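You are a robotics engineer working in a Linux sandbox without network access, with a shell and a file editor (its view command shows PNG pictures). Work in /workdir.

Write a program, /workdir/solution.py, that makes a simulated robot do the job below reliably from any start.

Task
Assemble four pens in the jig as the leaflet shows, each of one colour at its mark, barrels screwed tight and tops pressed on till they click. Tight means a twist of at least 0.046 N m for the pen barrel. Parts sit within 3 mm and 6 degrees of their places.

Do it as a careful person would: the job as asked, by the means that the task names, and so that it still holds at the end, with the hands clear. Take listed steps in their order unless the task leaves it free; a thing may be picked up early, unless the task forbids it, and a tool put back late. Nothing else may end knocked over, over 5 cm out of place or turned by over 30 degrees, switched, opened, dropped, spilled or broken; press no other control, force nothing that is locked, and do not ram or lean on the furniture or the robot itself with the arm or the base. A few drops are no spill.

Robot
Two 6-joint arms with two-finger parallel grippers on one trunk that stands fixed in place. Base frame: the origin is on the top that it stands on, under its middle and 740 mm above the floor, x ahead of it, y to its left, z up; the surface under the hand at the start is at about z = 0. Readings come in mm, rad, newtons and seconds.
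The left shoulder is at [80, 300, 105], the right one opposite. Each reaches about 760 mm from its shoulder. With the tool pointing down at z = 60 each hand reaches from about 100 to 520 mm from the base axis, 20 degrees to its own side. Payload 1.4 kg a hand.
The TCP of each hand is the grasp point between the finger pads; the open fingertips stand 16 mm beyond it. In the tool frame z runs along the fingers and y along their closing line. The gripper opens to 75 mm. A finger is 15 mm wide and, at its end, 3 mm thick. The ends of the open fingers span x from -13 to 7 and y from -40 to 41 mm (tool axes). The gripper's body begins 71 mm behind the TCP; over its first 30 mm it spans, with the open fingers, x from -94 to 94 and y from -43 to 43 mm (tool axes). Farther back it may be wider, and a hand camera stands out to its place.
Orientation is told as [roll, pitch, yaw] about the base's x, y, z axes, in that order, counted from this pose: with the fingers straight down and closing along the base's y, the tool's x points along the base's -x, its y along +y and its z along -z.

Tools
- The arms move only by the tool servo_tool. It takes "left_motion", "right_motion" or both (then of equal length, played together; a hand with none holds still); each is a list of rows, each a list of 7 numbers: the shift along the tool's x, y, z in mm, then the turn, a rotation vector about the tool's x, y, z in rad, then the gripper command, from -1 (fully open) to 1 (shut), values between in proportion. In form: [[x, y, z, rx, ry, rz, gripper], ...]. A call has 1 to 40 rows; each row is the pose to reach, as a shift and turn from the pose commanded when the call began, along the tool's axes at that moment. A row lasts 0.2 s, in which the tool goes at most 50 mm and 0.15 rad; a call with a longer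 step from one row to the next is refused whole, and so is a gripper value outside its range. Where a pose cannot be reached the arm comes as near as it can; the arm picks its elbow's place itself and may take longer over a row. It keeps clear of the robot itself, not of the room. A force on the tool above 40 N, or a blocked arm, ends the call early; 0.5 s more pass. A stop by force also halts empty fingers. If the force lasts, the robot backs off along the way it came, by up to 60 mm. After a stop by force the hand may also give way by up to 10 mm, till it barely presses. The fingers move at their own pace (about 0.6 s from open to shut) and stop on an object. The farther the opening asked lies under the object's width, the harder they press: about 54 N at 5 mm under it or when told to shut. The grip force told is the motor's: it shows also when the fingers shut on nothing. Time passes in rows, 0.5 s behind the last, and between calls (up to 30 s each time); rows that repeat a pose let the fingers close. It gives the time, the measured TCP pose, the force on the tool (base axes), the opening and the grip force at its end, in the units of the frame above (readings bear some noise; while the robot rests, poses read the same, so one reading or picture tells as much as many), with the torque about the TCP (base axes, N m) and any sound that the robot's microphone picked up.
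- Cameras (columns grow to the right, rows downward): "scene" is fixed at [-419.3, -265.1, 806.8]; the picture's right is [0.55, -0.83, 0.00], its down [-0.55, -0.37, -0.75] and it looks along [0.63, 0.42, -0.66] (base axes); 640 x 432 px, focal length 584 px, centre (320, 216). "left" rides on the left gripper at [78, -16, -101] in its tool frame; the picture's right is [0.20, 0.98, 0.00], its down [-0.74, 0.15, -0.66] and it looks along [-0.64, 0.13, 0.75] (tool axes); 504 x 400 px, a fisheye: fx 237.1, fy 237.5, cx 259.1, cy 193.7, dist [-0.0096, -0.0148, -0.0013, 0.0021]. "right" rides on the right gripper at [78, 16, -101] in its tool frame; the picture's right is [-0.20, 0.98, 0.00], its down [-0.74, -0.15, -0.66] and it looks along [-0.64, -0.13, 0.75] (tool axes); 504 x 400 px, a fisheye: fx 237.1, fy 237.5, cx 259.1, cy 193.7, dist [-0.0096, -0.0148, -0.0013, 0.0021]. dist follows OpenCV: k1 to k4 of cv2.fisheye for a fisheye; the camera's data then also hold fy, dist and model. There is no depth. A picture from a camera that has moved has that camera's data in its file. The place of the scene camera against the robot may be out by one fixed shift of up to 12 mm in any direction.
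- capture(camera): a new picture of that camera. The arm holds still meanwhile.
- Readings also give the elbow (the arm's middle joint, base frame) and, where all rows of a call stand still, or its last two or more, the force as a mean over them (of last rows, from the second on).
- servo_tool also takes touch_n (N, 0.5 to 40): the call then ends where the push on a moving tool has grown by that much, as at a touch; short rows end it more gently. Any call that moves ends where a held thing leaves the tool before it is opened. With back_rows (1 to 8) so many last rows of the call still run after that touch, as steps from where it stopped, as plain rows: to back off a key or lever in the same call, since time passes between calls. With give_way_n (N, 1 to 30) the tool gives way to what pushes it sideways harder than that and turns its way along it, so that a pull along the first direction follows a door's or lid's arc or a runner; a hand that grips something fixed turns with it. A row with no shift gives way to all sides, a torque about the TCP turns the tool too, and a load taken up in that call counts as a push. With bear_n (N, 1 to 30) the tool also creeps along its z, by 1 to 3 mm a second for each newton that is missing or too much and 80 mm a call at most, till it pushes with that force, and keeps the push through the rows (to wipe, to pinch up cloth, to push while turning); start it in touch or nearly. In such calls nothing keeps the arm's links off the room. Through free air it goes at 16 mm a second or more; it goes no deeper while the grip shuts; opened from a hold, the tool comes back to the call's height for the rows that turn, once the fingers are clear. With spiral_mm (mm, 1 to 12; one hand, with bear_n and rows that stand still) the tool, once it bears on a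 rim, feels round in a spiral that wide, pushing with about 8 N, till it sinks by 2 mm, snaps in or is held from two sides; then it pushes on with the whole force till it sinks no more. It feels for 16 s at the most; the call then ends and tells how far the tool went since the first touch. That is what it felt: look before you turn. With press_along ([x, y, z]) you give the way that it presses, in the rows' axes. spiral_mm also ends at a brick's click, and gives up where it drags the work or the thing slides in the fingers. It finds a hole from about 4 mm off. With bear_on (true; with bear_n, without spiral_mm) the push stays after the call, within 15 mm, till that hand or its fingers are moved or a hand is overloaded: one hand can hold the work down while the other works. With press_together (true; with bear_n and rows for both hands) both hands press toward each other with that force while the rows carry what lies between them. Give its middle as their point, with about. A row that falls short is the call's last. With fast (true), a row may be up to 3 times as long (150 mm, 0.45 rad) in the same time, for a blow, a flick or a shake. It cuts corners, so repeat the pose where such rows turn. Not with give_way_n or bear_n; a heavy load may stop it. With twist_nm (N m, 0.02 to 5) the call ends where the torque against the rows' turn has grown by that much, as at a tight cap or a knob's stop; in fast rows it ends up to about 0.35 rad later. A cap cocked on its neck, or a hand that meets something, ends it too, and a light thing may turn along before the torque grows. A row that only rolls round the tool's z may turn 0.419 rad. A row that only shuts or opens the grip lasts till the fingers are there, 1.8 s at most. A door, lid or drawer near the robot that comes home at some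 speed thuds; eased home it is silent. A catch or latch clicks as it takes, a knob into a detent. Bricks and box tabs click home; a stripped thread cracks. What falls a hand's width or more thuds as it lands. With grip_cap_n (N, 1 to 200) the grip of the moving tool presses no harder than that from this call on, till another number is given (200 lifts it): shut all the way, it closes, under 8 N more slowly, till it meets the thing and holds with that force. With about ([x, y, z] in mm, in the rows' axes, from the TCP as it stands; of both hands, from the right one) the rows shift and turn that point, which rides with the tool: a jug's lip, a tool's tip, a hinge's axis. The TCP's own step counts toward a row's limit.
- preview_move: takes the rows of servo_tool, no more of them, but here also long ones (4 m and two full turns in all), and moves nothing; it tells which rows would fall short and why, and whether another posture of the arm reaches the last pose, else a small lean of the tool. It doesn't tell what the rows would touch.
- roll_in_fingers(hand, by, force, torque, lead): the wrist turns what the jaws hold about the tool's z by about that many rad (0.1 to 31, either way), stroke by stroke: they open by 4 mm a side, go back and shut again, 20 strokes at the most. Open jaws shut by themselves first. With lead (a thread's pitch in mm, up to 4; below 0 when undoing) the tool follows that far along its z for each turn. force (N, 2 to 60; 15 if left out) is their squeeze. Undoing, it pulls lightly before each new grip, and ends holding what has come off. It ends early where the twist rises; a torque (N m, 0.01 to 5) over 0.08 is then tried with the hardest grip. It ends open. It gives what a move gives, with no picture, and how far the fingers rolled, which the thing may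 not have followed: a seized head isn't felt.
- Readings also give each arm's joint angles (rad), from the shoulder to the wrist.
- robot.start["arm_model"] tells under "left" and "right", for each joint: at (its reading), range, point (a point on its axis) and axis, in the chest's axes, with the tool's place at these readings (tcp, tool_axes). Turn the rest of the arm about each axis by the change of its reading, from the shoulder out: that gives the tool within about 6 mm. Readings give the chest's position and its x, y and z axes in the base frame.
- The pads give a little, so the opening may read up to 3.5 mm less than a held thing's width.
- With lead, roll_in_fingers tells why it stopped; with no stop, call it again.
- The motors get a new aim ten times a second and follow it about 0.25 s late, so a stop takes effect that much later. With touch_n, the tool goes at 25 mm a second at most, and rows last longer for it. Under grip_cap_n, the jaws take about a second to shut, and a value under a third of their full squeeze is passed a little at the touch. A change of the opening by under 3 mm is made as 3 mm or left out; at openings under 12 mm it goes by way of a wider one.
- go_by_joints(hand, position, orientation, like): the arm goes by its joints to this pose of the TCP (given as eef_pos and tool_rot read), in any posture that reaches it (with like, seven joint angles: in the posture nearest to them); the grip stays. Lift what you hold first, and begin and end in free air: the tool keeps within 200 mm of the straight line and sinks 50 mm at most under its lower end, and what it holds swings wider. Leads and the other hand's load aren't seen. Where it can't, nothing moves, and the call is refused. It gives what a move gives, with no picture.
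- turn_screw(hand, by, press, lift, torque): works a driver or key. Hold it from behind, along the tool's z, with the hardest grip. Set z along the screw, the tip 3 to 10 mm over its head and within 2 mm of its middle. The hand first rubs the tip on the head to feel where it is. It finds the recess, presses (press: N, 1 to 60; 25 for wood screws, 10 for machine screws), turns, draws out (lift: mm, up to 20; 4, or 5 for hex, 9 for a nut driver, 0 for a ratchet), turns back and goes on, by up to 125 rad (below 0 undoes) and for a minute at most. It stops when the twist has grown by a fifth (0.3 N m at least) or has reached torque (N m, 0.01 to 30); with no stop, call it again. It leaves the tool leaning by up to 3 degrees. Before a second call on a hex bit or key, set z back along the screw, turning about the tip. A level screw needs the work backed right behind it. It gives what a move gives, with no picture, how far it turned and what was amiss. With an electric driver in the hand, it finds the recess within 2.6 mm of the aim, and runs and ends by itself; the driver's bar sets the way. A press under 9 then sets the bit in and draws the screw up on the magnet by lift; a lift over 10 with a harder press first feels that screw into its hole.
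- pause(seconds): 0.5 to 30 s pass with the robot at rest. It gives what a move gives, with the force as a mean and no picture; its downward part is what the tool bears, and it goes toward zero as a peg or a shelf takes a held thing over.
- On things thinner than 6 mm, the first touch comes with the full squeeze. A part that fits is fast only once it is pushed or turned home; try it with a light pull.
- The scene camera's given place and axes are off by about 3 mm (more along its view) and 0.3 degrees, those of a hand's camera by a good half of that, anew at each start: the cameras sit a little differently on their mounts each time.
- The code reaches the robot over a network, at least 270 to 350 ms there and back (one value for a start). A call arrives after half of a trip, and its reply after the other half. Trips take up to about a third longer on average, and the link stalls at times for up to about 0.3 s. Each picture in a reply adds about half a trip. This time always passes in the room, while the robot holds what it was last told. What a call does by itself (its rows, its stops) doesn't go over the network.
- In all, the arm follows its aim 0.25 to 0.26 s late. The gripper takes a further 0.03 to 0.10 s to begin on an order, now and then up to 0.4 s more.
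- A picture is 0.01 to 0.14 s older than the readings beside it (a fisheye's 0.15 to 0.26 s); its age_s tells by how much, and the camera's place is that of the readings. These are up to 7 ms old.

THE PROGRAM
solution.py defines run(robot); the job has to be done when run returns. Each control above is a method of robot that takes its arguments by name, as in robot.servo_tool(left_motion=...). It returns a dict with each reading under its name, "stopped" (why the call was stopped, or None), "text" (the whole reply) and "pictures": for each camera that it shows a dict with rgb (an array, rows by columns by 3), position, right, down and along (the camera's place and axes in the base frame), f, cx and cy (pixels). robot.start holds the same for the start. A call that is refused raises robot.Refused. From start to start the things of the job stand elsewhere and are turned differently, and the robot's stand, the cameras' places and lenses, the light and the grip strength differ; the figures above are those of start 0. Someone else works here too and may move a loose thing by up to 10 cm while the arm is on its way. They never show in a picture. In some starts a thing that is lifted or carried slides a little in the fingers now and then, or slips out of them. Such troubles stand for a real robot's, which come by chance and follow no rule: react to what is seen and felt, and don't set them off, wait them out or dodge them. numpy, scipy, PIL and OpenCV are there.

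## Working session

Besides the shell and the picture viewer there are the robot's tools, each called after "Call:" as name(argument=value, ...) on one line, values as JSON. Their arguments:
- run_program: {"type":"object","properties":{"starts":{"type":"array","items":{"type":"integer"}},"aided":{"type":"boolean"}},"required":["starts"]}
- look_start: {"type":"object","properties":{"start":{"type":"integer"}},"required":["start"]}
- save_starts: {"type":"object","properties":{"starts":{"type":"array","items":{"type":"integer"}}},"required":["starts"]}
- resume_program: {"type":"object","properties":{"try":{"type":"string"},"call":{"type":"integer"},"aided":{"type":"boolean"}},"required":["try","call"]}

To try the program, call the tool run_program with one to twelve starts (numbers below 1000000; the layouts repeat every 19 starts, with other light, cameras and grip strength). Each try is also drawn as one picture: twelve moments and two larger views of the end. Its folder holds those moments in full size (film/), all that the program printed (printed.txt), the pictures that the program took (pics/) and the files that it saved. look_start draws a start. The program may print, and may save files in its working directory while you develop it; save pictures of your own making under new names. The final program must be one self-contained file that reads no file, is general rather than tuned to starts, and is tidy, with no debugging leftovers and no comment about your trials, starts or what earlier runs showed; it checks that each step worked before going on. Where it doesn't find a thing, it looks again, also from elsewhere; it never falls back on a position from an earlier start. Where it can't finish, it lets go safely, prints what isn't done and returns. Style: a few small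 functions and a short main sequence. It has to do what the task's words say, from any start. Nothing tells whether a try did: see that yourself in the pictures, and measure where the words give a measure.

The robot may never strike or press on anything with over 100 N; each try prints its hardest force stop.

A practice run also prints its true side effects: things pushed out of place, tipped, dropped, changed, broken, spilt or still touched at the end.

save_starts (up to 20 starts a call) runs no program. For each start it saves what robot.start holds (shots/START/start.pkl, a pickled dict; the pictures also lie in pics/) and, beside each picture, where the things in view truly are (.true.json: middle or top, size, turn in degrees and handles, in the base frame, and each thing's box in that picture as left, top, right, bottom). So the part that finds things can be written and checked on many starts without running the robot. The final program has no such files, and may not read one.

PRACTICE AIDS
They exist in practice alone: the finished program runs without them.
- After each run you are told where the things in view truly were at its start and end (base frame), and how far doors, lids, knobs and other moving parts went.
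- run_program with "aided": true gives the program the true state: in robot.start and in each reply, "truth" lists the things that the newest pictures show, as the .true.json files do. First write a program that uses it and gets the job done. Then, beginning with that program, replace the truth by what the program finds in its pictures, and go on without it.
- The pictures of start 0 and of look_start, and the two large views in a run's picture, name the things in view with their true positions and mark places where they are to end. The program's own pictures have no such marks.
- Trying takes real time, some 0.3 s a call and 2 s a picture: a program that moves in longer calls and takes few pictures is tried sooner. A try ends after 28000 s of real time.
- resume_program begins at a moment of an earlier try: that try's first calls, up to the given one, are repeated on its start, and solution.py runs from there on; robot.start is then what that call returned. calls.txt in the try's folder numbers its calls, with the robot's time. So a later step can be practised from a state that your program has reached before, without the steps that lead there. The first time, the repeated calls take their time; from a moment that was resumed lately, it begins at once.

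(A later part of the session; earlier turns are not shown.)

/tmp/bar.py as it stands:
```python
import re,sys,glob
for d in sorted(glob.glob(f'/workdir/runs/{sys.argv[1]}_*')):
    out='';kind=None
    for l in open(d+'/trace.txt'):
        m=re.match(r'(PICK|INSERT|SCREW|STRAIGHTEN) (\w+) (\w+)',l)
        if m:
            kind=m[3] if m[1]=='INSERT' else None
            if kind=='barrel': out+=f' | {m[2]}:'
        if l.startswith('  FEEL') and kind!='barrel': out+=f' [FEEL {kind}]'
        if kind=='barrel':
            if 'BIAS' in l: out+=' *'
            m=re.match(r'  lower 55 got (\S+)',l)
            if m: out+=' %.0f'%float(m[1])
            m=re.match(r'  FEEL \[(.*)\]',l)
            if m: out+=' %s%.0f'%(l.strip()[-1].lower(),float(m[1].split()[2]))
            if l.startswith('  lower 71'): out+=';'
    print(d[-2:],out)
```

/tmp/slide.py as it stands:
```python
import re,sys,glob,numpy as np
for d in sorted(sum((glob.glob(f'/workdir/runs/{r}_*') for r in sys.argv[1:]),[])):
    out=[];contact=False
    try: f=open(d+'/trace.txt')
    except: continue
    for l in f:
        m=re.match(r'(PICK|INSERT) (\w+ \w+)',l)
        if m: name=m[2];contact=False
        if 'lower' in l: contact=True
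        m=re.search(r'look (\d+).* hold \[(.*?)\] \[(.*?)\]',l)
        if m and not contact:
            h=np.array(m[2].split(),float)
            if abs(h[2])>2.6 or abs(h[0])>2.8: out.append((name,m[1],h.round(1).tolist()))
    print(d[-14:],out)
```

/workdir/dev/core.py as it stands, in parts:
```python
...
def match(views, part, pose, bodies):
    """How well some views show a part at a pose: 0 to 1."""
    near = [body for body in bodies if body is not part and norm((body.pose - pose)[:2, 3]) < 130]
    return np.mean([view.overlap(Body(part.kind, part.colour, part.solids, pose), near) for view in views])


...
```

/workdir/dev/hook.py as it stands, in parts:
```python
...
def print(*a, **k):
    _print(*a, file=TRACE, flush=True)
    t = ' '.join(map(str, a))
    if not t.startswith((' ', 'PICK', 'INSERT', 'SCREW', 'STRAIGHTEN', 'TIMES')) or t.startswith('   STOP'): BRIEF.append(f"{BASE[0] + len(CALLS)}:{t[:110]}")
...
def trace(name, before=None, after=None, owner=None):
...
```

Call:
run_program(starts=[100,101,105,107,108,114,117,121,123,128,129,131])

```text
start 100: the program ran to its end; ended at 2686 s after 874 calls; force stops 0; side effects: none; picture: runs/021_start100/film.png
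truly, at the start (base frame, mm): pen grip middle [355.0, 155.0, 33.0], turned -90.0 degrees; ink refill middle [304.0, 214.0, 52.0], turned -90.0 degrees; pen grip middle [255.0, 155.0, 33.0], turned -80.0 degrees; ink refill middle [404.0, 214.0, 52.0], turned -90.0 degrees; pen grip middle [405.0, 155.0, 33.0], turned -70.0 degrees; ink refill middle [254.0, 214.0, 52.0], turned -90.0 degrees; pen grip middle [305.0, 155.0, 33.0], turned -60.0 degrees; ink refill middle [354.0, 214.0, 52.0], turned -90.0 degrees; pen barrel middle [405.0, -210.0, 38.0], turned -90.0 degrees; pen top middle [255.0, -282.0, 42.0], turned -90.0 degrees; pen barrel middle [305.0, -210.0, 38.0], turned -90.0 degrees; pen top middle [355.0, -282.0, 42.0], turned -90.0 degrees; pen barrel middle [355.0, -210.0, 38.0], turned -90.0 degrees; pen top middle [305.0, -282.0, 42.0], turned -90.0 degrees; pen barrel middle [255.0, -210.0, 38.0], turned -90.0 degrees; pen top middle [405.0, -282.0, 42.0], turned -90.0 degrees
truly, at the end (base frame, mm): pen grip middle [280.0, 54.0, 34.0], turned -90.0 degrees; pen grip middle [280.0, -2.0, 34.0], turned -90.0 degrees; pen grip middle [280.0, -58.0, 34.0], turned -90.0 degrees; pen grip middle [280.0, -114.0, 34.0], turned -90.0 degrees; pen barrel middle [280.0, 54.0, 91.0], turned -72.0 degrees; pen top middle [280.0, 52.0, 124.0], turned -91.0 degrees; pen barrel middle [280.0, -2.0, 91.0], turned -85.0 degrees; pen top middle [281.0, -4.0, 124.0], turned -91.0 degrees; pen barrel middle [280.0, -58.0, 91.0], turned -84.0 degrees; pen top middle [280.0, -60.0, 124.0], turned -94.0 degrees; pen barrel middle [280.0, -114.0, 91.0], turned -102.0 degrees; pen top middle [280.0, -116.0, 124.0], turned -91.0 degrees; large thumb nut middle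 [270.0, 380.0, 16.0], turned 90.0 degrees; large thumb nut middle [330.0, 380.0, 16.0], turned 90.0 degrees; leaflet middle [573.0, -60.0, 133.0], turned -100.0 degrees; clamp bar middle [460.0, 600.0, 22.0], turned -90.0 degrees
692:red top: its pen leans; 709:red top: its pen leans; 874:All four pens are assembled. | real 2498

start 101: the program ran to its end; ended at 2280 s after 764 calls; force stops 0; side effects: none; picture: runs/021_start101/film.png
truly, at the start (base frame, mm): pen grip middle [355.0, 305.0, 33.0], turned -90.0 degrees; ink refill middle [304.0, 364.0, 52.0], turned -90.0 degrees; pen grip middle [255.0, 305.0, 33.0], turned -80.0 degrees; ink refill middle [404.0, 364.0, 52.0], turned -90.0 degrees; pen grip middle [405.0, 305.0, 33.0], turned -70.0 degrees; ink refill middle [254.0, 364.0, 52.0], turned -90.0 degrees; pen grip middle [305.0, 305.0, 33.0], turned -60.0 degrees; ink refill middle [354.0, 364.0, 52.0], turned -90.0 degrees; pen barrel middle [405.0, -60.0, 38.0], turned -90.0 degrees; pen top middle [255.0, -132.0, 42.0], turned -90.0 degrees; pen barrel middle [305.0, -60.0, 38.0], turned -90.0 degrees; pen top middle [355.0, -132.0, 42.0], turned -90.0 degrees; pen barrel middle [355.0, -60.0, 38.0], turned -90.0 degrees; pen top middle [305.0, -132.0, 42.0], turned -90.0 degrees; pen barrel middle [255.0, -60.0, 38.0], turned -90.0 degrees; pen top middle [405.0, -132.0, 42.0], turned -90.0 degrees
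truly, at the end (base frame, mm): pen grip middle [280.0, 204.0, 34.0], turned -92.0 degrees; pen grip middle [280.0, 148.0, 34.0], turned -90.0 degrees; pen grip middle [280.0, 92.0, 34.0], turned -90.0 degrees; pen grip middle [280.0, 36.0, 34.0], turned -90.0 degrees; pen barrel middle [280.0, 204.0, 91.0], turned -78.0 degrees; pen top middle [280.0, 202.0, 124.0], turned -89.0 degrees; pen barrel middle [280.0, 148.0, 91.0], turned -87.0 degrees; pen top middle [280.0, 145.0, 124.0], turned -91.0 degrees; pen barrel middle [280.0, 92.0, 91.0], turned -71.0 degrees; pen top middle [280.0, 89.0, 124.0], turned -90.0 degrees; pen barrel middle [280.0, 36.0, 91.0], turned -85.0 degrees; pen top middle [280.0, 34.0, 124.0], turned -91.0 degrees; large thumb nut middle [270.0, 530.0, 16.0], turned 90.0 degrees; leaflet middle [598.0, 157.0, 133.0], turned -94.0 degrees
764:All four pens are assembled. | real 2138

start 105: the program ran to its end; ended at 2255 s after 730 calls; force stops 0; side effects: none; picture: runs/021_start105/film.png
truly, at the start (base frame, mm): pen grip middle [255.0, 205.0, 33.0], turned -90.0 degrees; ink refill middle [204.0, 264.0, 52.0], turned -90.0 degrees; pen grip middle [155.0, 205.0, 33.0], turned -80.0 degrees; ink refill middle [304.0, 264.0, 52.0], turned -90.0 degrees; pen grip middle [305.0, 205.0, 33.0], turned -70.0 degrees; ink refill middle [154.0, 264.0, 52.0], turned -90.0 degrees; pen grip middle [205.0, 205.0, 33.0], turned -60.0 degrees; ink refill middle [254.0, 264.0, 52.0], turned -90.0 degrees; pen barrel middle [305.0, -160.0, 38.0], turned -90.0 degrees; pen top middle [155.0, -232.0, 42.0], turned -90.0 degrees; pen barrel middle [205.0, -160.0, 38.0], turned -90.0 degrees; pen top middle [255.0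, -232.0, 42.0], turned -90.0 degrees; pen barrel middle [255.0, -160.0, 38.0], turned -90.0 degrees; pen top middle [205.0, -232.0, 42.0], turned -90.0 degrees; pen barrel middle [155.0, -160.0, 38.0], turned -90.0 degrees; pen top middle [305.0, -232.0, 42.0], turned -90.0 degrees
truly, at the end (base frame, mm): pen grip middle [180.0, 104.0, 34.0], turned -89.0 degrees; pen grip middle [180.0, 48.0, 34.0], turned -30.0 degrees; pen grip middle [180.0, -8.0, 34.0], turned -90.0 degrees; pen grip middle [180.0, -64.0, 34.0], turned -27.0 degrees; pen barrel middle [180.0, 104.0, 91.0], turned -47.0 degrees; pen top middle [180.0, 102.0, 124.0], turned -89.0 degrees; pen barrel middle [180.0, 48.0, 91.0], turned -60.0 degrees; pen top middle [181.0, 46.0, 124.0], turned -90.0 degrees; pen barrel middle [180.0, -8.0, 91.0], turned -64.0 degrees; pen top middle [180.0, -10.0, 124.0], turned -90.0 degrees; pen barrel middle [180.0, -64.0, 91.0], turned -66.0 degrees; pen top middle [180.0, -66.0, 124.0], turned -90.0 degrees; large thumb nut middle [230.0, 430.0, 16.0], turned 90.0 degrees; large thumb nut middle [170.0, 430.0, 16.0], turned 90.0 degrees; leaflet middle [482.0, 7.0, 133.0], turned -93.0 degrees; clamp bar middle [360.0, 650.0, 22.0], turned -90.0 degrees
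730:All four pens are assembled. | real 2123

start 107: the program ran to its end; ended at 2169 s after 735 calls; force stops 0; side effects: none; picture: runs/021_start107/film.png
truly, at the start (base frame, mm): pen grip middle [355.0, 205.0, 33.0], turned -90.0 degrees; ink refill middle [304.0, 264.0, 52.0], turned -90.0 degrees; pen grip middle [255.0, 205.0, 33.0], turned -80.0 degrees; ink refill middle [404.0, 264.0, 52.0], turned -90.0 degrees; pen grip middle [405.0, 205.0, 33.0], turned -70.0 degrees; ink refill middle [254.0, 264.0, 52.0], turned -90.0 degrees; pen grip middle [305.0, 205.0, 33.0], turned -60.0 degrees; ink refill middle [354.0, 264.0, 52.0], turned -90.0 degrees; pen barrel middle [405.0, -160.0, 38.0], turned -90.0 degrees; pen top middle [255.0, -232.0, 42.0], turned -90.0 degrees; pen barrel middle [305.0, -160.0, 38.0], turned -90.0 degrees; pen top middle [355.0, -232.0, 42.0], turned -90.0 degrees; pen barrel middle [355.0, -160.0, 38.0], turned -90.0 degrees; pen top middle [305.0, -232.0, 42.0], turned -90.0 degrees; pen barrel middle [255.0, -160.0, 38.0], turned -90.0 degrees; pen top middle [405.0, -232.0, 42.0], turned -90.0 degrees
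truly, at the end (base frame, mm): pen grip middle [280.0, 104.0, 34.0], turned -90.0 degrees; pen grip middle [280.0, 48.0, 34.0], turned -90.0 degrees; pen grip middle [280.0, -8.0, 34.0], turned -92.0 degrees; pen grip middle [280.0, -64.0, 34.0], turned -90.0 degrees; pen barrel middle [280.0, 104.0, 91.0], turned -70.0 degrees; pen top middle [280.0, 102.0, 124.0], turned -89.0 degrees; pen barrel middle [280.0, 48.0, 91.0], turned -74.0 degrees; pen top middle [280.0, 46.0, 124.0], turned -90.0 degrees; pen barrel middle [280.0, -8.0, 91.0], turned -81.0 degrees; pen top middle [280.0, -10.0, 124.0], turned -90.0 degrees; pen barrel middle [280.0, -64.0, 91.0], turned -96.0 degrees; pen top middle [281.0, -66.0, 124.0], turned -91.0 degrees; large thumb nut middle [270.0, 430.0, 16.0], turned 90.0 degrees; large thumb nut middle [330.0, 430.0, 16.0], turned 90.0 degrees; leaflet middle [568.0, -50.0, 133.0], turned -96.0 degrees
735:All four pens are assembled. | real 1975

start 108: the program ran to its end; ended at 2548 s after 814 calls; force stops 0; side effects: none; picture: runs/021_start108/film.png
truly, at the start (base frame, mm): pen grip middle [305.0, 255.0, 33.0], turned -90.0 degrees; ink refill middle [254.0, 314.0, 52.0], turned -90.0 degrees; pen grip middle [205.0, 255.0, 33.0], turned -80.0 degrees; ink refill middle [354.0, 314.0, 52.0], turned -90.0 degrees; pen grip middle [355.0, 255.0, 33.0], turned -70.0 degrees; ink refill middle [204.0, 314.0, 52.0], turned -90.0 degrees; pen grip middle [255.0, 255.0, 33.0], turned -60.0 degrees; ink refill middle [304.0, 314.0, 52.0], turned -90.0 degrees; pen barrel middle [355.0, -110.0, 38.0], turned -90.0 degrees; pen top middle [205.0, -182.0, 42.0], turned -90.0 degrees; pen barrel middle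 [255.0, -110.0, 38.0], turned -90.0 degrees; pen top middle [305.0, -182.0, 42.0], turned -90.0 degrees; pen barrel middle [305.0, -110.0, 38.0], turned -90.0 degrees; pen top middle [255.0, -182.0, 42.0], turned -90.0 degrees; pen barrel middle [205.0, -110.0, 38.0], turned -90.0 degrees; pen top middle [355.0, -182.0, 42.0], turned -90.0 degrees
truly, at the end (base frame, mm): pen grip middle [230.0, 154.0, 34.0], turned -90.0 degrees; pen grip middle [230.0, 98.0, 34.0], turned -30.0 degrees; pen grip middle [230.0, 42.0, 34.0], turned -90.0 degrees; pen grip middle [230.0, -14.0, 34.0], turned -88.0 degrees; pen barrel middle [230.0, 154.0, 91.0], turned -91.0 degrees; pen top middle [230.0, 152.0, 124.0], turned -89.0 degrees; pen barrel middle [230.0, 98.0, 91.0], turned -100.0 degrees; pen top middle [230.0, 96.0, 124.0], turned -91.0 degrees; pen barrel middle [230.0, 42.0, 91.0], turned -67.0 degrees; pen top middle [230.0, 40.0, 124.0], turned -91.0 degrees; pen barrel middle [230.0, -14.0, 91.0], turned -60.0 degrees; pen top middle [230.0, -16.0, 124.0], turned -91.0 degrees; large thumb nut middle [220.0, 480.0, 16.0], turned 90.0 degrees; large thumb nut middle [280.0, 480.0, 16.0], turned 90.0 degrees; leaflet middle [525.0, 137.0, 133.0], turned -93.0 degrees
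814:All four pens are assembled. | real 2248

start 114: the program ran to its end; ended at 2197 s after 736 calls; force stops 0; side effects: none; picture: runs/021_start114/film.png
truly, at the start (base frame, mm): pen grip middle [305.0, 205.0, 33.0], turned -90.0 degrees; ink refill middle [254.0, 264.0, 52.0], turned -90.0 degrees; pen grip middle [205.0, 205.0, 33.0], turned -80.0 degrees; ink refill middle [354.0, 264.0, 52.0], turned -90.0 degrees; pen grip middle [355.0, 205.0, 33.0], turned -70.0 degrees; pen grip middle [255.0, 205.0, 33.0], turned -60.0 degrees; ink refill middle [304.0, 264.0, 52.0], turned -90.0 degrees; pen barrel middle [355.0, -160.0, 38.0], turned -90.0 degrees; pen top middle [205.0, -232.0, 42.0], turned -90.0 degrees; pen barrel middle [255.0, -160.0, 38.0], turned -90.0 degrees; pen top middle [305.0, -232.0, 42.0], turned -90.0 degrees; pen barrel middle [305.0, -160.0, 38.0], turned -90.0 degrees; pen top middle [255.0, -232.0, 42.0], turned -90.0 degrees; pen barrel middle [205.0, -160.0, 38.0], turned -90.0 degrees; pen top middle [355.0, -232.0, 42.0], turned -90.0 degrees; large thumb nut middle [280.0, 430.0, 16.0], turned 90.0 degrees
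truly, at the end (base frame, mm): pen grip middle [230.0, 104.0, 34.0], turned -90.0 degrees; pen grip middle [230.0, 48.0, 34.0], turned -90.0 degrees; pen grip middle [230.0, -8.0, 34.0], turned -90.0 degrees; pen grip middle [230.0, -64.0, 34.0], turned -87.0 degrees; pen barrel middle [230.0, 104.0, 91.0], turned -65.0 degrees; pen top middle [230.0, 102.0, 124.0], turned -91.0 degrees; pen barrel middle [230.0, 48.0, 91.0], turned -78.0 degrees; pen top middle [230.0, 46.0, 124.0], turned -91.0 degrees; pen barrel middle [230.0, -8.0, 91.0], turned -80.0 degrees; pen top middle [230.0, -10.0, 124.0], turned -90.0 degrees; pen barrel middle [230.0, -64.0, 91.0], turned -68.0 degrees; pen top middle [230.0, -66.0, 124.0], turned -92.0 degrees; large thumb nut middle [220.0, 430.0, 16.0], turned 90.0 degrees; large thumb nut middle [280.0, 430.0, 16.0], turned 90.0 degrees; leaflet middle [544.0, -29.0, 133.0], turned -99.0 degrees; clamp bar middle [410.0, 650.0, 22.0], turned -90.0 degrees
736:All four pens are assembled. | real 2149

start 117: the program ran to its end; ended at 2294 s after 728 calls; force stops 0; side effects: none; picture: runs/021_start117/film.png
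truly, at the start (base frame, mm): pen grip middle [255.0, 205.0, 33.0], turned -90.0 degrees; ink refill middle [304.0, 264.0, 52.0], turned -90.0 degrees; pen grip middle [305.0, 205.0, 33.0], turned -70.0 degrees; ink refill middle [254.0, 264.0, 52.0], turned -90.0 degrees; pen barrel middle [305.0, -160.0, 38.0], turned -90.0 degrees; pen top middle [255.0, -232.0, 42.0], turned -90.0 degrees; pen barrel middle [255.0, -160.0, 38.0], turned -90.0 degrees; pen top middle [305.0, -232.0, 42.0], turned -90.0 degrees; large thumb nut middle [230.0, 430.0, 16.0], turned 90.0 degrees; leaflet middle [491.0, -51.0, 133.0], turned -87.0 degrees; large thumb nut middle [170.0, 430.0, 16.0], turned 90.0 degrees; clamp bar middle [360.0, 650.0, 22.0], turned -90.0 degrees; leaflet middle [519.0, 680.0, 133.0], turned -90.0 degrees
truly, at the end (base frame, mm): pen grip middle [180.0, 104.0, 34.0], turned -90.0 degrees; pen grip middle [180.0, 48.0, 34.0], turned -30.0 degrees; pen grip middle [180.0, -8.0, 34.0], turned -90.0 degrees; pen grip middle [180.0, -64.0, 34.0], turned -27.0 degrees; pen barrel middle [180.0, 104.0, 91.0], turned -46.0 degrees; pen top middle [180.0, 102.0, 124.0], turned -89.0 degrees; pen barrel middle [180.0, 48.0, 91.0], turned -49.0 degrees; pen top middle [180.0, 46.0, 124.0], turned -91.0 degrees; pen barrel middle [180.0, -8.0, 91.0], turned -54.0 degrees; pen top middle [180.0, -10.0, 124.0], turned -90.0 degrees; pen barrel middle [180.0, -64.0, 91.0], turned -56.0 degrees; pen top middle [180.0, -66.0, 124.0], turned -90.0 degrees; large thumb nut middle [230.0, 430.0, 16.0], turned 90.0 degrees; large thumb nut middle [170.0, 430.0, 16.0], turned 90.0 degrees; leaflet middle [491.0, -51.0, 133.0], turned -87.0 degrees; clamp bar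 middle [360.0, 650.0, 22.0], turned -90.0 degrees
728:All four pens are assembled. | real 2122

start 121: the program ran to its end; ended at 2211 s after 725 calls; force stops 0; side effects: none; picture: runs/021_start121/film.png
truly, at the start (base frame, mm): pen grip middle [305.0, 205.0, 33.0], turned -90.0 degrees; ink refill middle [254.0, 264.0, 52.0], turned -90.0 degrees; pen grip middle [205.0, 205.0, 33.0], turned -80.0 degrees; ink refill middle [354.0, 264.0, 52.0], turned -90.0 degrees; pen grip middle [355.0, 205.0, 33.0], turned -70.0 degrees; ink refill middle [204.0, 264.0, 52.0], turned -90.0 degrees; pen grip middle [255.0, 205.0, 33.0], turned -60.0 degrees; ink refill middle [304.0, 264.0, 52.0], turned -90.0 degrees; pen barrel middle [355.0, -160.0, 38.0], turned -90.0 degrees; pen top middle [205.0, -232.0, 42.0], turned -90.0 degrees; pen barrel middle [255.0, -160.0, 38.0], turned -90.0 degrees; pen top middle [305.0, -232.0, 42.0], turned -90.0 degrees; pen barrel middle [305.0, -160.0, 38.0], turned -90.0 degrees; pen top middle [255.0, -232.0, 42.0], turned -90.0 degrees; pen barrel middle [205.0, -160.0, 38.0], turned -90.0 degrees; pen top middle [355.0, -232.0, 42.0], turned -90.0 degrees
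truly, at the end (base frame, mm): pen grip middle [230.0, 104.0, 34.0], turned -90.0 degrees; pen grip middle [230.0, 48.0, 34.0], turned -30.0 degrees; pen grip middle [230.0, -8.0, 34.0], turned -90.0 degrees; pen grip middle [230.0, -64.0, 34.0], turned -88.0 degrees; pen barrel middle [230.0, 104.0, 91.0], turned -65.0 degrees; pen top middle [230.0, 102.0, 124.0], turned -90.0 degrees; pen barrel middle [230.0, 48.0, 91.0], turned -67.0 degrees; pen top middle [230.0, 46.0, 124.0], turned -91.0 degrees; pen barrel middle [230.0, -8.0, 91.0], turned -82.0 degrees; pen top middle [230.0, -10.0, 124.0], turned -91.0 degrees; pen barrel middle [230.0, -64.0, 91.0], turned -75.0 degrees; pen top middle [230.0, -66.0, 124.0], turned -90.0 degrees; large thumb nut middle [220.0, 430.0, 16.0], turned 90.0 degrees; large thumb nut middle [280.0, 430.0, 16.0], turned 90.0 degrees; leaflet middle [538.0, 14.0, 133.0], turned -82.0 degrees; clamp bar middle [410.0, 650.0, 22.0], turned -90.0 degrees
725:All four pens are assembled. | real 2023

start 123: the program ran to its end; ended at 2166 s after 726 calls; force stops 0; side effects: none; picture: runs/021_start123/film.png
truly, at the start (base frame, mm): pen grip middle [305.0, 205.0, 33.0], turned -90.0 degrees; ink refill middle [254.0, 264.0, 52.0], turned -90.0 degrees; pen grip middle [205.0, 205.0, 33.0], turned -80.0 degrees; ink refill middle [354.0, 264.0, 52.0], turned -90.0 degrees; pen grip middle [355.0, 205.0, 33.0], turned -70.0 degrees; ink refill middle [204.0, 264.0, 52.0], turned -90.0 degrees; pen grip middle [255.0, 205.0, 33.0], turned -60.0 degrees; ink refill middle [304.0, 264.0, 52.0], turned -90.0 degrees; pen barrel middle [355.0, -160.0, 38.0], turned -90.0 degrees; pen top middle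 [205.0, -232.0, 42.0], turned -90.0 degrees; pen barrel middle [255.0, -160.0, 38.0], turned -90.0 degrees; pen top middle [305.0, -232.0, 42.0], turned -90.0 degrees; pen barrel middle [305.0, -160.0, 38.0], turned -90.0 degrees; pen top middle [255.0, -232.0, 42.0], turned -90.0 degrees; pen barrel middle [205.0, -160.0, 38.0], turned -90.0 degrees; pen top middle [355.0, -232.0, 42.0], turned -90.0 degrees
truly, at the end (base frame, mm): pen grip middle [230.0, 104.0, 34.0], turned -90.0 degrees; pen grip middle [230.0, 48.0, 34.0], turned -30.0 degrees; pen grip middle [230.0, -8.0, 34.0], turned -90.0 degrees; pen grip middle [230.0, -64.0, 34.0], turned -88.0 degrees; pen barrel middle [230.0, 104.0, 91.0], turned -52.0 degrees; pen top middle [230.0, 102.0, 124.0], turned -90.0 degrees; pen barrel middle [230.0, 48.0, 91.0], turned -65.0 degrees; pen top middle [230.0, 46.0, 124.0], turned -91.0 degrees; pen barrel middle [230.0, -8.0, 91.0], turned -77.0 degrees; pen top middle [230.0, -10.0, 124.0], turned -91.0 degrees; pen barrel middle [230.0, -64.0, 91.0], turned -64.0 degrees; pen top middle [230.0, -66.0, 124.0], turned -90.0 degrees; large thumb nut middle [220.0, 430.0, 16.0], turned 90.0 degrees; large thumb nut middle [280.0, 430.0, 16.0], turned 90.0 degrees; leaflet middle [527.0, 5.0, 133.0], turned -89.0 degrees; clamp bar middle [410.0, 650.0, 22.0], turned -90.0 degrees
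726:All four pens are assembled. | real 2044

start 128: the program ran to its end; ended at 2291 s after 758 calls; force stops 0; side effects: none; picture: runs/021_start128/film.png
truly, at the start (base frame, mm): pen grip middle [305.0, 205.0, 33.0], turned -90.0 degrees; ink refill middle [254.0, 264.0, 52.0], turned -90.0 degrees; pen grip middle [205.0, 205.0, 33.0], turned -80.0 degrees; ink refill middle [354.0, 264.0, 52.0], turned -90.0 degrees; pen grip middle [355.0, 205.0, 33.0], turned -70.0 degrees; ink refill middle [204.0, 264.0, 52.0], turned -90.0 degrees; pen grip middle [255.0, 205.0, 33.0], turned -60.0 degrees; ink refill middle [304.0, 264.0, 52.0], turned -90.0 degrees; pen barrel middle [355.0, -160.0, 38.0], turned -90.0 degrees; pen top middle [205.0, -232.0, 42.0], turned -90.0 degrees; pen barrel middle [255.0, -160.0, 38.0], turned -90.0 degrees; pen top middle [305.0, -232.0, 42.0], turned -90.0 degrees; pen barrel middle [305.0, -160.0, 38.0], turned -90.0 degrees; pen top middle [255.0, -232.0, 42.0], turned -90.0 degrees; pen barrel middle [205.0, -160.0, 38.0], turned -90.0 degrees; pen top middle [355.0, -232.0, 42.0], turned -90.0 degrees
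truly, at the end (base frame, mm): pen grip middle [230.0, 104.0, 34.0], turned -90.0 degrees; pen grip middle [230.0, 48.0, 34.0], turned -30.0 degrees; pen grip middle [230.0, -8.0, 34.0], turned -90.0 degrees; pen grip middle [230.0, -64.0, 34.0], turned -90.0 degrees; pen barrel middle [230.0, 104.0, 91.0], turned -54.0 degrees; pen top middle [231.0, 102.0, 124.0], turned -90.0 degrees; pen barrel middle [230.0, 48.0, 91.0], turned -67.0 degrees; pen top middle [230.0, 46.0, 124.0], turned -91.0 degrees; pen barrel middle [230.0, -8.0, 91.0], turned -60.0 degrees; pen top middle [230.0, -10.0, 124.0], turned -91.0 degrees; pen barrel middle [230.0, -64.0, 91.0], turned -83.0 degrees; pen top middle [230.0, -66.0, 124.0], turned -91.0 degrees; large thumb nut middle [220.0, 430.0, 16.0], turned 90.0 degrees; large thumb nut middle [280.0, 430.0, 16.0], turned 90.0 degrees; leaflet middle [529.0, -8.0, 133.0], turned -92.0 degrees; clamp bar middle [410.0, 650.0, 22.0], turned -90.0 degrees
758:All four pens are assembled. | real 2136

start 129: the program ran to its end; ended at 2115 s after 706 calls; force stops 0; side effects: none; picture: runs/021_start129/film.png
truly, at the start (base frame, mm): pen grip middle [355.0, 155.0, 33.0], turned -90.0 degrees; ink refill middle [304.0, 214.0, 52.0], turned -90.0 degrees; pen grip middle [255.0, 155.0, 33.0], turned -80.0 degrees; ink refill middle [404.0, 214.0, 52.0], turned -90.0 degrees; pen grip middle [405.0, 155.0, 33.0], turned -70.0 degrees; ink refill middle [254.0, 214.0, 52.0], turned -90.0 degrees; pen grip middle [305.0, 155.0, 33.0], turned -60.0 degrees; ink refill middle [354.0, 214.0, 52.0], turned -90.0 degrees; pen barrel middle [405.0, -210.0, 38.0], turned -90.0 degrees; pen top middle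 [255.0, -282.0, 42.0], turned -90.0 degrees; pen barrel middle [305.0, -210.0, 38.0], turned -90.0 degrees; pen top middle [355.0, -282.0, 42.0], turned -90.0 degrees; pen barrel middle [355.0, -210.0, 38.0], turned -90.0 degrees; pen top middle [305.0, -282.0, 42.0], turned -90.0 degrees; pen barrel middle [255.0, -210.0, 38.0], turned -90.0 degrees; pen top middle [405.0, -282.0, 42.0], turned -90.0 degrees
truly, at the end (base frame, mm): pen grip middle [280.0, 54.0, 34.0], turned -90.0 degrees; pen grip middle [280.0, -2.0, 34.0], turned -90.0 degrees; pen grip middle [280.0, -58.0, 34.0], turned -88.0 degrees; pen grip middle [280.0, -114.0, 34.0], turned -88.0 degrees; pen barrel middle [280.0, 54.0, 91.0], turned -74.0 degrees; pen top middle [280.0, 52.0, 124.0], turned -91.0 degrees; pen barrel middle [280.0, -2.0, 91.0], turned -86.0 degrees; pen top middle [280.0, -4.0, 124.0], turned -91.0 degrees; pen barrel middle [280.0, -58.0, 91.0], turned -91.0 degrees; pen top middle [280.0, -60.0, 124.0], turned -90.0 degrees; pen barrel middle [280.0, -114.0, 91.0], turned -88.0 degrees; pen top middle [280.0, -116.0, 124.0], turned -91.0 degrees; large thumb nut middle [270.0, 380.0, 16.0], turned 90.0 degrees; large thumb nut middle [330.0, 380.0, 16.0], turned 90.0 degrees; leaflet middle [601.0, 71.0, 133.0], turned -90.0 degrees; clamp bar middle [460.0, 600.0, 22.0], turned -90.0 degrees
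706:All four pens are assembled. | real 2007

start 131: the program ran to its end; ended at 2393 s after 798 calls; force stops 0; side effects: none; picture: runs/021_start131/film.png
truly, at the start (base frame, mm): pen grip middle [355.0, 155.0, 33.0], turned -90.0 degrees; ink refill middle [304.0, 214.0, 52.0], turned -90.0 degrees; pen grip middle [255.0, 155.0, 33.0], turned -80.0 degrees; ink refill middle [404.0, 214.0, 52.0], turned -90.0 degrees; pen grip middle [405.0, 155.0, 33.0], turned -70.0 degrees; ink refill middle [254.0, 214.0, 52.0], turned -90.0 degrees; pen grip middle [305.0, 155.0, 33.0], turned -60.0 degrees; ink refill middle [354.0, 214.0, 52.0], turned -90.0 degrees; pen barrel middle [405.0, -210.0, 38.0], turned -90.0 degrees; pen top middle [255.0, -282.0, 42.0], turned -90.0 degrees; pen barrel middle [305.0, -210.0, 38.0], turned -90.0 degrees; pen top middle [355.0, -282.0, 42.0], turned -90.0 degrees; pen barrel middle [355.0, -210.0, 38.0], turned -90.0 degrees; pen top middle [305.0, -282.0, 42.0], turned -90.0 degrees; pen barrel middle [255.0, -210.0, 38.0], turned -90.0 degrees; pen top middle [405.0, -282.0, 42.0], turned -90.0 degrees
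truly, at the end (base frame, mm): pen grip middle [280.0, 54.0, 34.0], turned -150.0 degrees; pen grip middle [280.0, -2.0, 34.0], turned -90.0 degrees; pen grip middle [280.0, -58.0, 34.0], turned -90.0 degrees; pen grip middle [280.0, -114.0, 34.0], turned -90.0 degrees; pen barrel middle [280.0, 54.0, 91.0], turned -75.0 degrees; pen top middle [280.0, 52.0, 124.0], turned -90.0 degrees; pen barrel middle [280.0, -2.0, 91.0], turned -83.0 degrees; pen top middle [280.0, -4.0, 124.0], turned -91.0 degrees; pen barrel middle [280.0, -58.0, 91.0], turned -83.0 degrees; pen top middle [280.0, -60.0, 124.0], turned -91.0 degrees; pen barrel middle [280.0, -114.0, 91.0], turned -91.0 degrees; pen top middle [280.0, -116.0, 124.0], turned -91.0 degrees; large thumb nut middle [270.0, 380.0, 16.0], turned 90.0 degrees; large thumb nut middle [330.0, 380.0, 16.0], turned 90.0 degrees; leaflet middle [597.0, 65.0, 133.0], turned -86.0 degrees; clamp bar middle [460.0, 600.0, 22.0], turned -90.0 degrees
798:All four pens are assembled. | real 2251
```

```bash
cd /workdir; cat /tmp/al1.txt /tmp/al2.txt | tail -8; cat > /tmp/tw.py <<'E'
import re,sys,glob,numpy as np
for d in sorted(glob.glob(f'/workdir/runs/{sys.argv[1]}_*')):
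    T=[]
    for l in open(d+'/trace.txt'):
        if l.startswith('SCREW'): T.append([])
        m=re.match(r'\s+roll 0 \(.*?,\) (\S+) .* (\S+)$',l)
        if m: T[-1].append((float(m[1]),float(m[2])))
    print(d[-3:],'  '.join(f"{len(t)}: {np.mean([x[0] for x in t[-3:]])-np.median([x[0] for x in t[:5]]):.3f} max {max(x[0] for x in t)-np.median([x[0] for x in t[:5]]):.3f} F{t[-1][1]:.0f}" for t in T))
E
python3 /tmp/tw.py 021; python3 /tmp/bar.py 021; python3 /tmp/slide.py 021 | cut -c1-200; awk '/PICK red top/{f=1} f' runs/021_start100/trace.txt | grep -v "truth\|settle" | cut -c1-200 | head -70
```

```text
019_start27 45 pick blue barrel right [179. 208. 208.] [4.4 0.  0. ] [7.  0.7 0.7]
1211 [1.   1.   1.   0.02 0.   0.  ] [6 0 0]
019_start29 45 pick blue barrel right [166. 204. 204.] [4.8 0.  0. ] [7.4 0.6 0.6]
019_start29 46 pick blue barrel right [182. 191. 191.] [3.5 0.  0. ] [1.6 3.  3. ]
019_start31 49 pick blue barrel right [173. 196. 196.] [2.6 0.  0. ] [5.2 2.1 2.1]
019_start31 50 pick blue barrel right [173. 186. 186.] [2.3 0.  0. ] [2.9 2.4 2.4]
019_start41 47 pick blue barrel right [170. 209. 209.] [4.3 0.  0. ] [7.2 1.  1. ]
1158 [1.   1.   1.   0.02 0.   0.  ] [5 0 0]
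100 9: 0.112 max 0.132 F33  9: 0.158 max 0.188 F32  9: 0.082 max 0.092 F33  9: 0.151 max 0.164 F34
101 9: 0.083 max 0.110 F32  9: 0.088 max 0.094 F32  9: 0.154 max 0.165 F31  9: 0.160 max 0.170 F31
105 9: 0.128 max 0.131 F37  9: 0.112 max 0.145 F38  9: 0.100 max 0.119 F37  9: 0.127 max 0.153 F38
107 9: 0.115 max 0.140 F34  9: 0.118 max 0.139 F34  9: 0.108 max 0.136 F36  9: 0.123 max 0.135 F35
108 14: 0.059 max 0.087 F46  9: 0.100 max 0.117 F32  9: 0.056 max 0.063 F33  9: 0.106 max 0.135 F32
114 9: 0.185 max 0.198 F33  9: 0.134 max 0.149 F32  9: 0.177 max 0.183 F33  9: 0.072 max 0.101 F32
117 9: 0.070 max 0.099 F36  9: 0.110 max 0.157 F36  9: 0.097 max 0.120 F38  9: 0.073 max 0.093 F38
121 9: 0.118 max 0.180 F40  9: 0.081 max 0.102 F37  9: 0.127 max 0.154 F38  9: 0.073 max 0.095 F38
123 9: 0.069 max 0.100 F33  9: 0.101 max 0.118 F37  9: 0.134 max 0.152 F36  9: 0.114 max 0.134 F36
128 9: 0.088 max 0.137 F37  9: 0.102 max 0.116 F33  9: 0.131 max 0.148 F33  9: 0.112 max 0.135 F34
129 9: 0.145 max 0.159 F36  9: 0.141 max 0.158 F33  9: 0.136 max 0.167 F35  9: 0.101 max 0.103 F36
131 9: 0.155 max 0.174 F35  9: 0.127 max 0.138 F31  9: 0.111 max 0.123 F33  9: 0.082 max 0.096 F36
00  | blue: 64 ]60 60 60 | red: 64 ]64 64; 64 ]60 59 59 | green: 59 59 | black: 64 ]60 59 59
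01  | blue: 60 60 | red: 60 60 | green: 61 61 | black: 63 ]59 59 59 [FEEL top]
05  | blue: 63 ]60 60 60 | red: 60 60 | green: 60 60 | black: 59 60
07  | blue: 59 59 | red: 59 59 | green: 59 59 | black: 63 ]59 59 59
08  | blue: 59 59 | red: 59 59 | green: 59 60 | black: 63 ]59 59 59
14  | blue: 60 60 | red: 64 ]65 64; 64 ]60 59 59 | green: 64 ]64 64; 64 ]60 59 60 | black: 63 ]60 60 60
17  | blue: 64 ]60 60 60 | red: 64 ]60 59 59 | green: 64 ]60 60 60 | black: 64 ]59 59 59
21  | blue: 64 ]60 59 59 | red: 60 60 | green: 64 ]59 59 59 | black: 60 60
23  | blue: 64 ]60 60 60 | red: 64 ]60 59 60 | green: 64 ]60 60 60 | black: 64 ]59 59 59
28  [FEEL refill] | blue: 64 ]60 60 60 | red: 64 ]64 64; 59 60 | green: 64 ]60 59 59 | black: 64 ]64 64; 64 ]59 59 59
29  | blue: 64 ]59 59 59 | red: 64 ]60 59 60 | green: 64 ]60 59 59 | black: 59 59
31  | blue: 64 ]60 60 60 | red: 63 ]59 59 59 | green: 60 60 | black: 59 59
s/021_start100 [('blue refill', '64', [-0.4, -0.1, 2.6])]
s/021_start101 []
s/021_start105 []
s/021_start107 []
s/021_start108 []
s/021_start114 []
s/021_start117 []
s/021_start121 []
s/021_start123 [('green grip', '8', [0.0, -0.1, -3.0])]
s/021_start128 []
s/021_start129 [('blue barrel', '57', [2.7, 0.1, 4.6]), ('blue barrel', '58', [2.5, 0.1, 3.6])]
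s/021_start131 [('red refill', '55', [1.0, -0.2, 2.6]), ('red refill', '56', [1.0, -0.2, 2.7])]
PICK red top call 632 robot None real 1948
  plan [('right', 12, 68), ('right', 14, 88), ('right', 19, 108)]
  look 127 call 635 sup 20/351 miss [ 6.39 -2.36 33.04] foot 15.0 lean [-0. -0.] off [-33.  10.  -7.  34.  -9.  17.] sock 
  look 128 call 637 sup 21/303 miss [-2.31 -2.25 -0.27] foot 15.0 lean [-0. -0.] off [-33.  10.  -9.  34.  -9.  15.] sock 
  look 129 call 639 sup 19/290 miss [-2.14  0.36 -0.68] foot 15.0 lean [-0. -0.] off [-35.  12. -10.  35.  -9.  16.] sock 
  look 130 call 641 sup 17/288 miss [ 0.62 -0.57 -0.92] foot 15.0 lean [-0. -0.] off [-34.  12. -11.  37.  -9.  16.] sock 
  look 131 call 643 sup 19/299 miss [-0.79 -0.24  0.72] foot 15.0 lean [-0. -0.] off [-33.  12. -10.  36.  -9.  15.] sock 
    grip (0, 50) 12.0 46.1
INSERT red top call 645 robot 2072.1 real 1971
  look 132 call 652 sup 20/1263 miss [-4.16 -5.18 32.82] lean [0.01 0.02] hold [ 0.05 -0.07  0.63] [-0.22  0.  ] pen [ 0.81 -0.39] foot 136.8
  look 133 call 657 sup 11/1205 miss [-0.52 -1.8   6.03] lean [-0. -0.] hold [-0.28 -0.12  0.66] [-0.22  0.  ] pen [1.64 1.12] foot 110.0
  look 134 call 660 sup 13/1204 miss [ 0.24 -3.24  6.08] lean [-0. -0.] hold [-0.55 -0.16  0.7 ] [-0.22  0.  ] pen [1.62 3.36] foot 110.0
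  look 135 call 665 sup 14/1187 miss [-0.38 -0.21  4.05] lean [0. 0.] hold [ 0.01 -0.09  0.73] [-0.22  0.  ] pen [0.63 3.81] foot 108.0
  lower 117 got 119.0 off [-1.1  -0.63] F [4.1, 5.6, 5.3] w 11.8
  lower 114.5 got 118.6 off [-1.63 -0.96] F [-2.4, -3.4, -2.4] w 11.8
    press 14 [0.8, 0.6, 11.4] [ 1.  3.  4. -2. -1.  1.] 
   TEXT 669 ['heard: snap']
    press 22 [-0.7, -3.0, 16.0] [ 1.  6.  7.  1. -1. -1.] heard: snap
    press 0 [0.9, -0.8, -1.8] [2. 1. 1. 2. 3. 0.] heard: snap
  UPRIGHT
    grip (36,) 35.8 0.0
  look 136 call 675 sup 37/1193 miss [ 9.67 -0.42 34.39] foot 96.5 lean [-0.01  0.  ] off [-43.  -5.  24.  20. -11.   3.] sock [ 0.65 -0.81]
  match [0.79 0.69 0.57 0.43 0.32 0.24 0.16 0.09 0.04 0.01 0.   0.  ]
  plan [('right', 12, 68), ('left', 14, -71), ('right', 14, 88), ('left', 17, -91), ('right', 19, 108), ('left', 24, -111)]
  look 137 call 680 sup 36/1210 miss [ 6.79 -0.16 34.44] foot 96.5 lean [-0.01 -0.  ] off [-41.  -6.  26.  20. -11.   4.] sock [ 0.67 -1.08]
  look 138 call 683 sup 27/1151 miss [ 0.85  1.05 -0.9 ] foot 96.5 lean [-0.01 -0.  ] off [-41.   1.  18.  23. -12.   4.] sock [ 0.48 -1.05]
  look 139 call 686 sup 26/1143 miss [0.43 0.07 0.84] foot 96.5 lean [-0.01 -0.  ] off [-42.   1.  17.  24. -12.   2.] sock [ 0.51 -0.99]
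    grip (0, 15) 12.2 14.7
  UPRIGHT
    grip (36,) 36.2 0.0
  look 140 call 692 sup 36/1185 miss [10.48 -0.04 33.39] foot 96.5 lean [-0. -0.] off [-44.  -5.  23.  20. -11.   5.] sock [ 0.99 -1.24]
red top: its pen leans
  plan [('right', 12, 68), ('left', 14, -71), ('right', 14, 88), ('left', 17, -91), ('right', 19, 108), ('left', 24, -111)]
  look 142 call 700 sup 35/1217 miss [ 5.82 -1.18 31.48] foot 96.6 lean [-0. -0.] off [-44.  -4.  24.  21. -13.   6.] sock [ 1.04 -1.39]
  look 143 call 703 sup 25/1150 miss [ 1.06  0.08 -0.21] foot 96.6 lean [-0.   -0.01] off [-43.  -1.  18.  23. -12.   4.] sock [ 0.86 -1.58]
    grip (0, 15) 12.2 14.6
  UPRIGHT
    grip (36,) 36.2 0.0
  look 144 call 709 sup 36/1182 miss [11.46 -0.05 31.72] foot 96.6 lean [-0.   -0.01] off [-44.  -4.  22.  22. -11.   5.] sock [ 1.01 -1.52]
red top: its pen leans
  plan [('right', 12, 68), ('left', 14, -71), ('right', 14, 88), ('left', 17, -91), ('right', 19, 108), ('left', 26, -111)]
  look 146 call 718 sup 33/1410 miss [ 5.34  2.69 30.65] foot 96.6 lean [-0.   -0.01] off [ 28.  20. -27.  -5.  43.  24.] sock [ 0.38 -1.34]
  look 147 call 721 sup 37/1366 miss [-1.32 -0.34 -0.78] foot 96.6 lean [ 0.   -0.01] off [ 28.  21. -27.  -6.  44.  24.] sock [ 0.5  -1.31]
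    grip (0, 15) 12.2 13.7
  UPRIGHT
    grip (36,) 36.2 0.1
  look 148 call 727 sup 30/1422 miss [ 6.37 -0.31 30.84] foot 96.6 lean [ 0.   -0.01] off [ 25.  22. -29.  -3.  42.  23.] sock [ 0.97 -1.46]
PICK green top call 727 robot None real 2115
  plan [('right', 10, 68), ('right', 12, 88), ('right', 17, 108)]
  look 149 call 730 sup 21/331 miss [ 5.91 -2.11 37.3 ] foot 15.0 lean [-0.   -0.01] off [-34.   8.  -5.  31.  -9.  16.] sock 
  look 150 call 732 sup 16/270 miss [ 0.9  -0.13 -1.81] foot 15.0 lean [ 0. -0.] off [-35.  13.  -7.  31. -10.  13.] sock 
  look 151 call 734 sup 13/256 miss [ 1.2  -1.02 -0.89] foot 15.0 lean [-0.   -0.01] off [-34.  12.  -8.  32.  -9.  15.] sock 
  look 152 call 736 sup 14/268 miss [ 0.05 -0.63  0.25] foot 15.0 lean [-0. -0.] off [-33.  11.  -7.  31.  -9.  14.] sock 
  look 153 call 738 sup 14/262 miss [-0.47 -0.48 -0.44] foot 15.0 lean [-0. -0.] off [-32.  13.  -8.  32.  -9.  14.] sock 
    grip (0, 50) 12.0 45.1
INSERT green top call 740 robot 2305.6 real 2136
  look 154 call 747 sup 18/1460 miss [-2.42 -3.79 32.92] lean [0.   0.01] hold [-0.17 -0.15  0.19] [-0.17  0.  ] pen [ 0.71 -0.34] foot 136.9
  look 155 call 752 sup 15/1440 miss [-0.99 -1.92  7.08] lean [-0.01 -0.  ] hold [-0.58 -0.24  0.36] [-0.16  0.01] pen [1.91 1.98] foot 111.1
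  look 156 call 755 sup 15/1431 miss [-0.52 -1.85  4.49] lean [-0. -0.] hold [-0.85 -0.27  0.42] [-0.15  0.01] pen [2.77 4.31] foot 108.4
  look 157 call 758 sup 17/1450 miss [ 1.44 -0.49  7.59] lean [-0.01 -0.  ] hold [-0.6  -0.34  0.67] [-0.16  0.01] pen [2.72 4.35] foot 111.5
  lower 117 got 119.7 off [ 0.64 -1.05] F [0.5, 0.3, 0.9] w 11.8
  lower 114.5 got 119.6 off [ 0.92 -0.68] F [-4.2, -4.0, -3.9] w 11.8
    press 14 [0.8, 1.5, 12.0] [ 2.  7. -1.  2. -1. -0.] 
   TEXT 762 ['heard: snap']
    press 22 [0.4, -0.2, 17.4] [ 2. 10.  3.  1. -2. -1.] heard: snap
    press 0 [-0.4, -0.2, -0.8] [ 0.  6. -3.  5. -1. -0.] heard: snap
  UPRIGHT
    grip (36,) 36.0 0.0
  look 158 call 771 sup 34/1392 miss [ 0.5  -1.63 33.02] foot 96.5 lean [0.01 0.03] off [-39.   1.   8.  31.  -5.   8.] sock [2.21 2.29]
  match [0.82 0.72 0.59 0.45 0.33 0.24 0.18 0.1  0.05 0.02 0.   0.  ]
```

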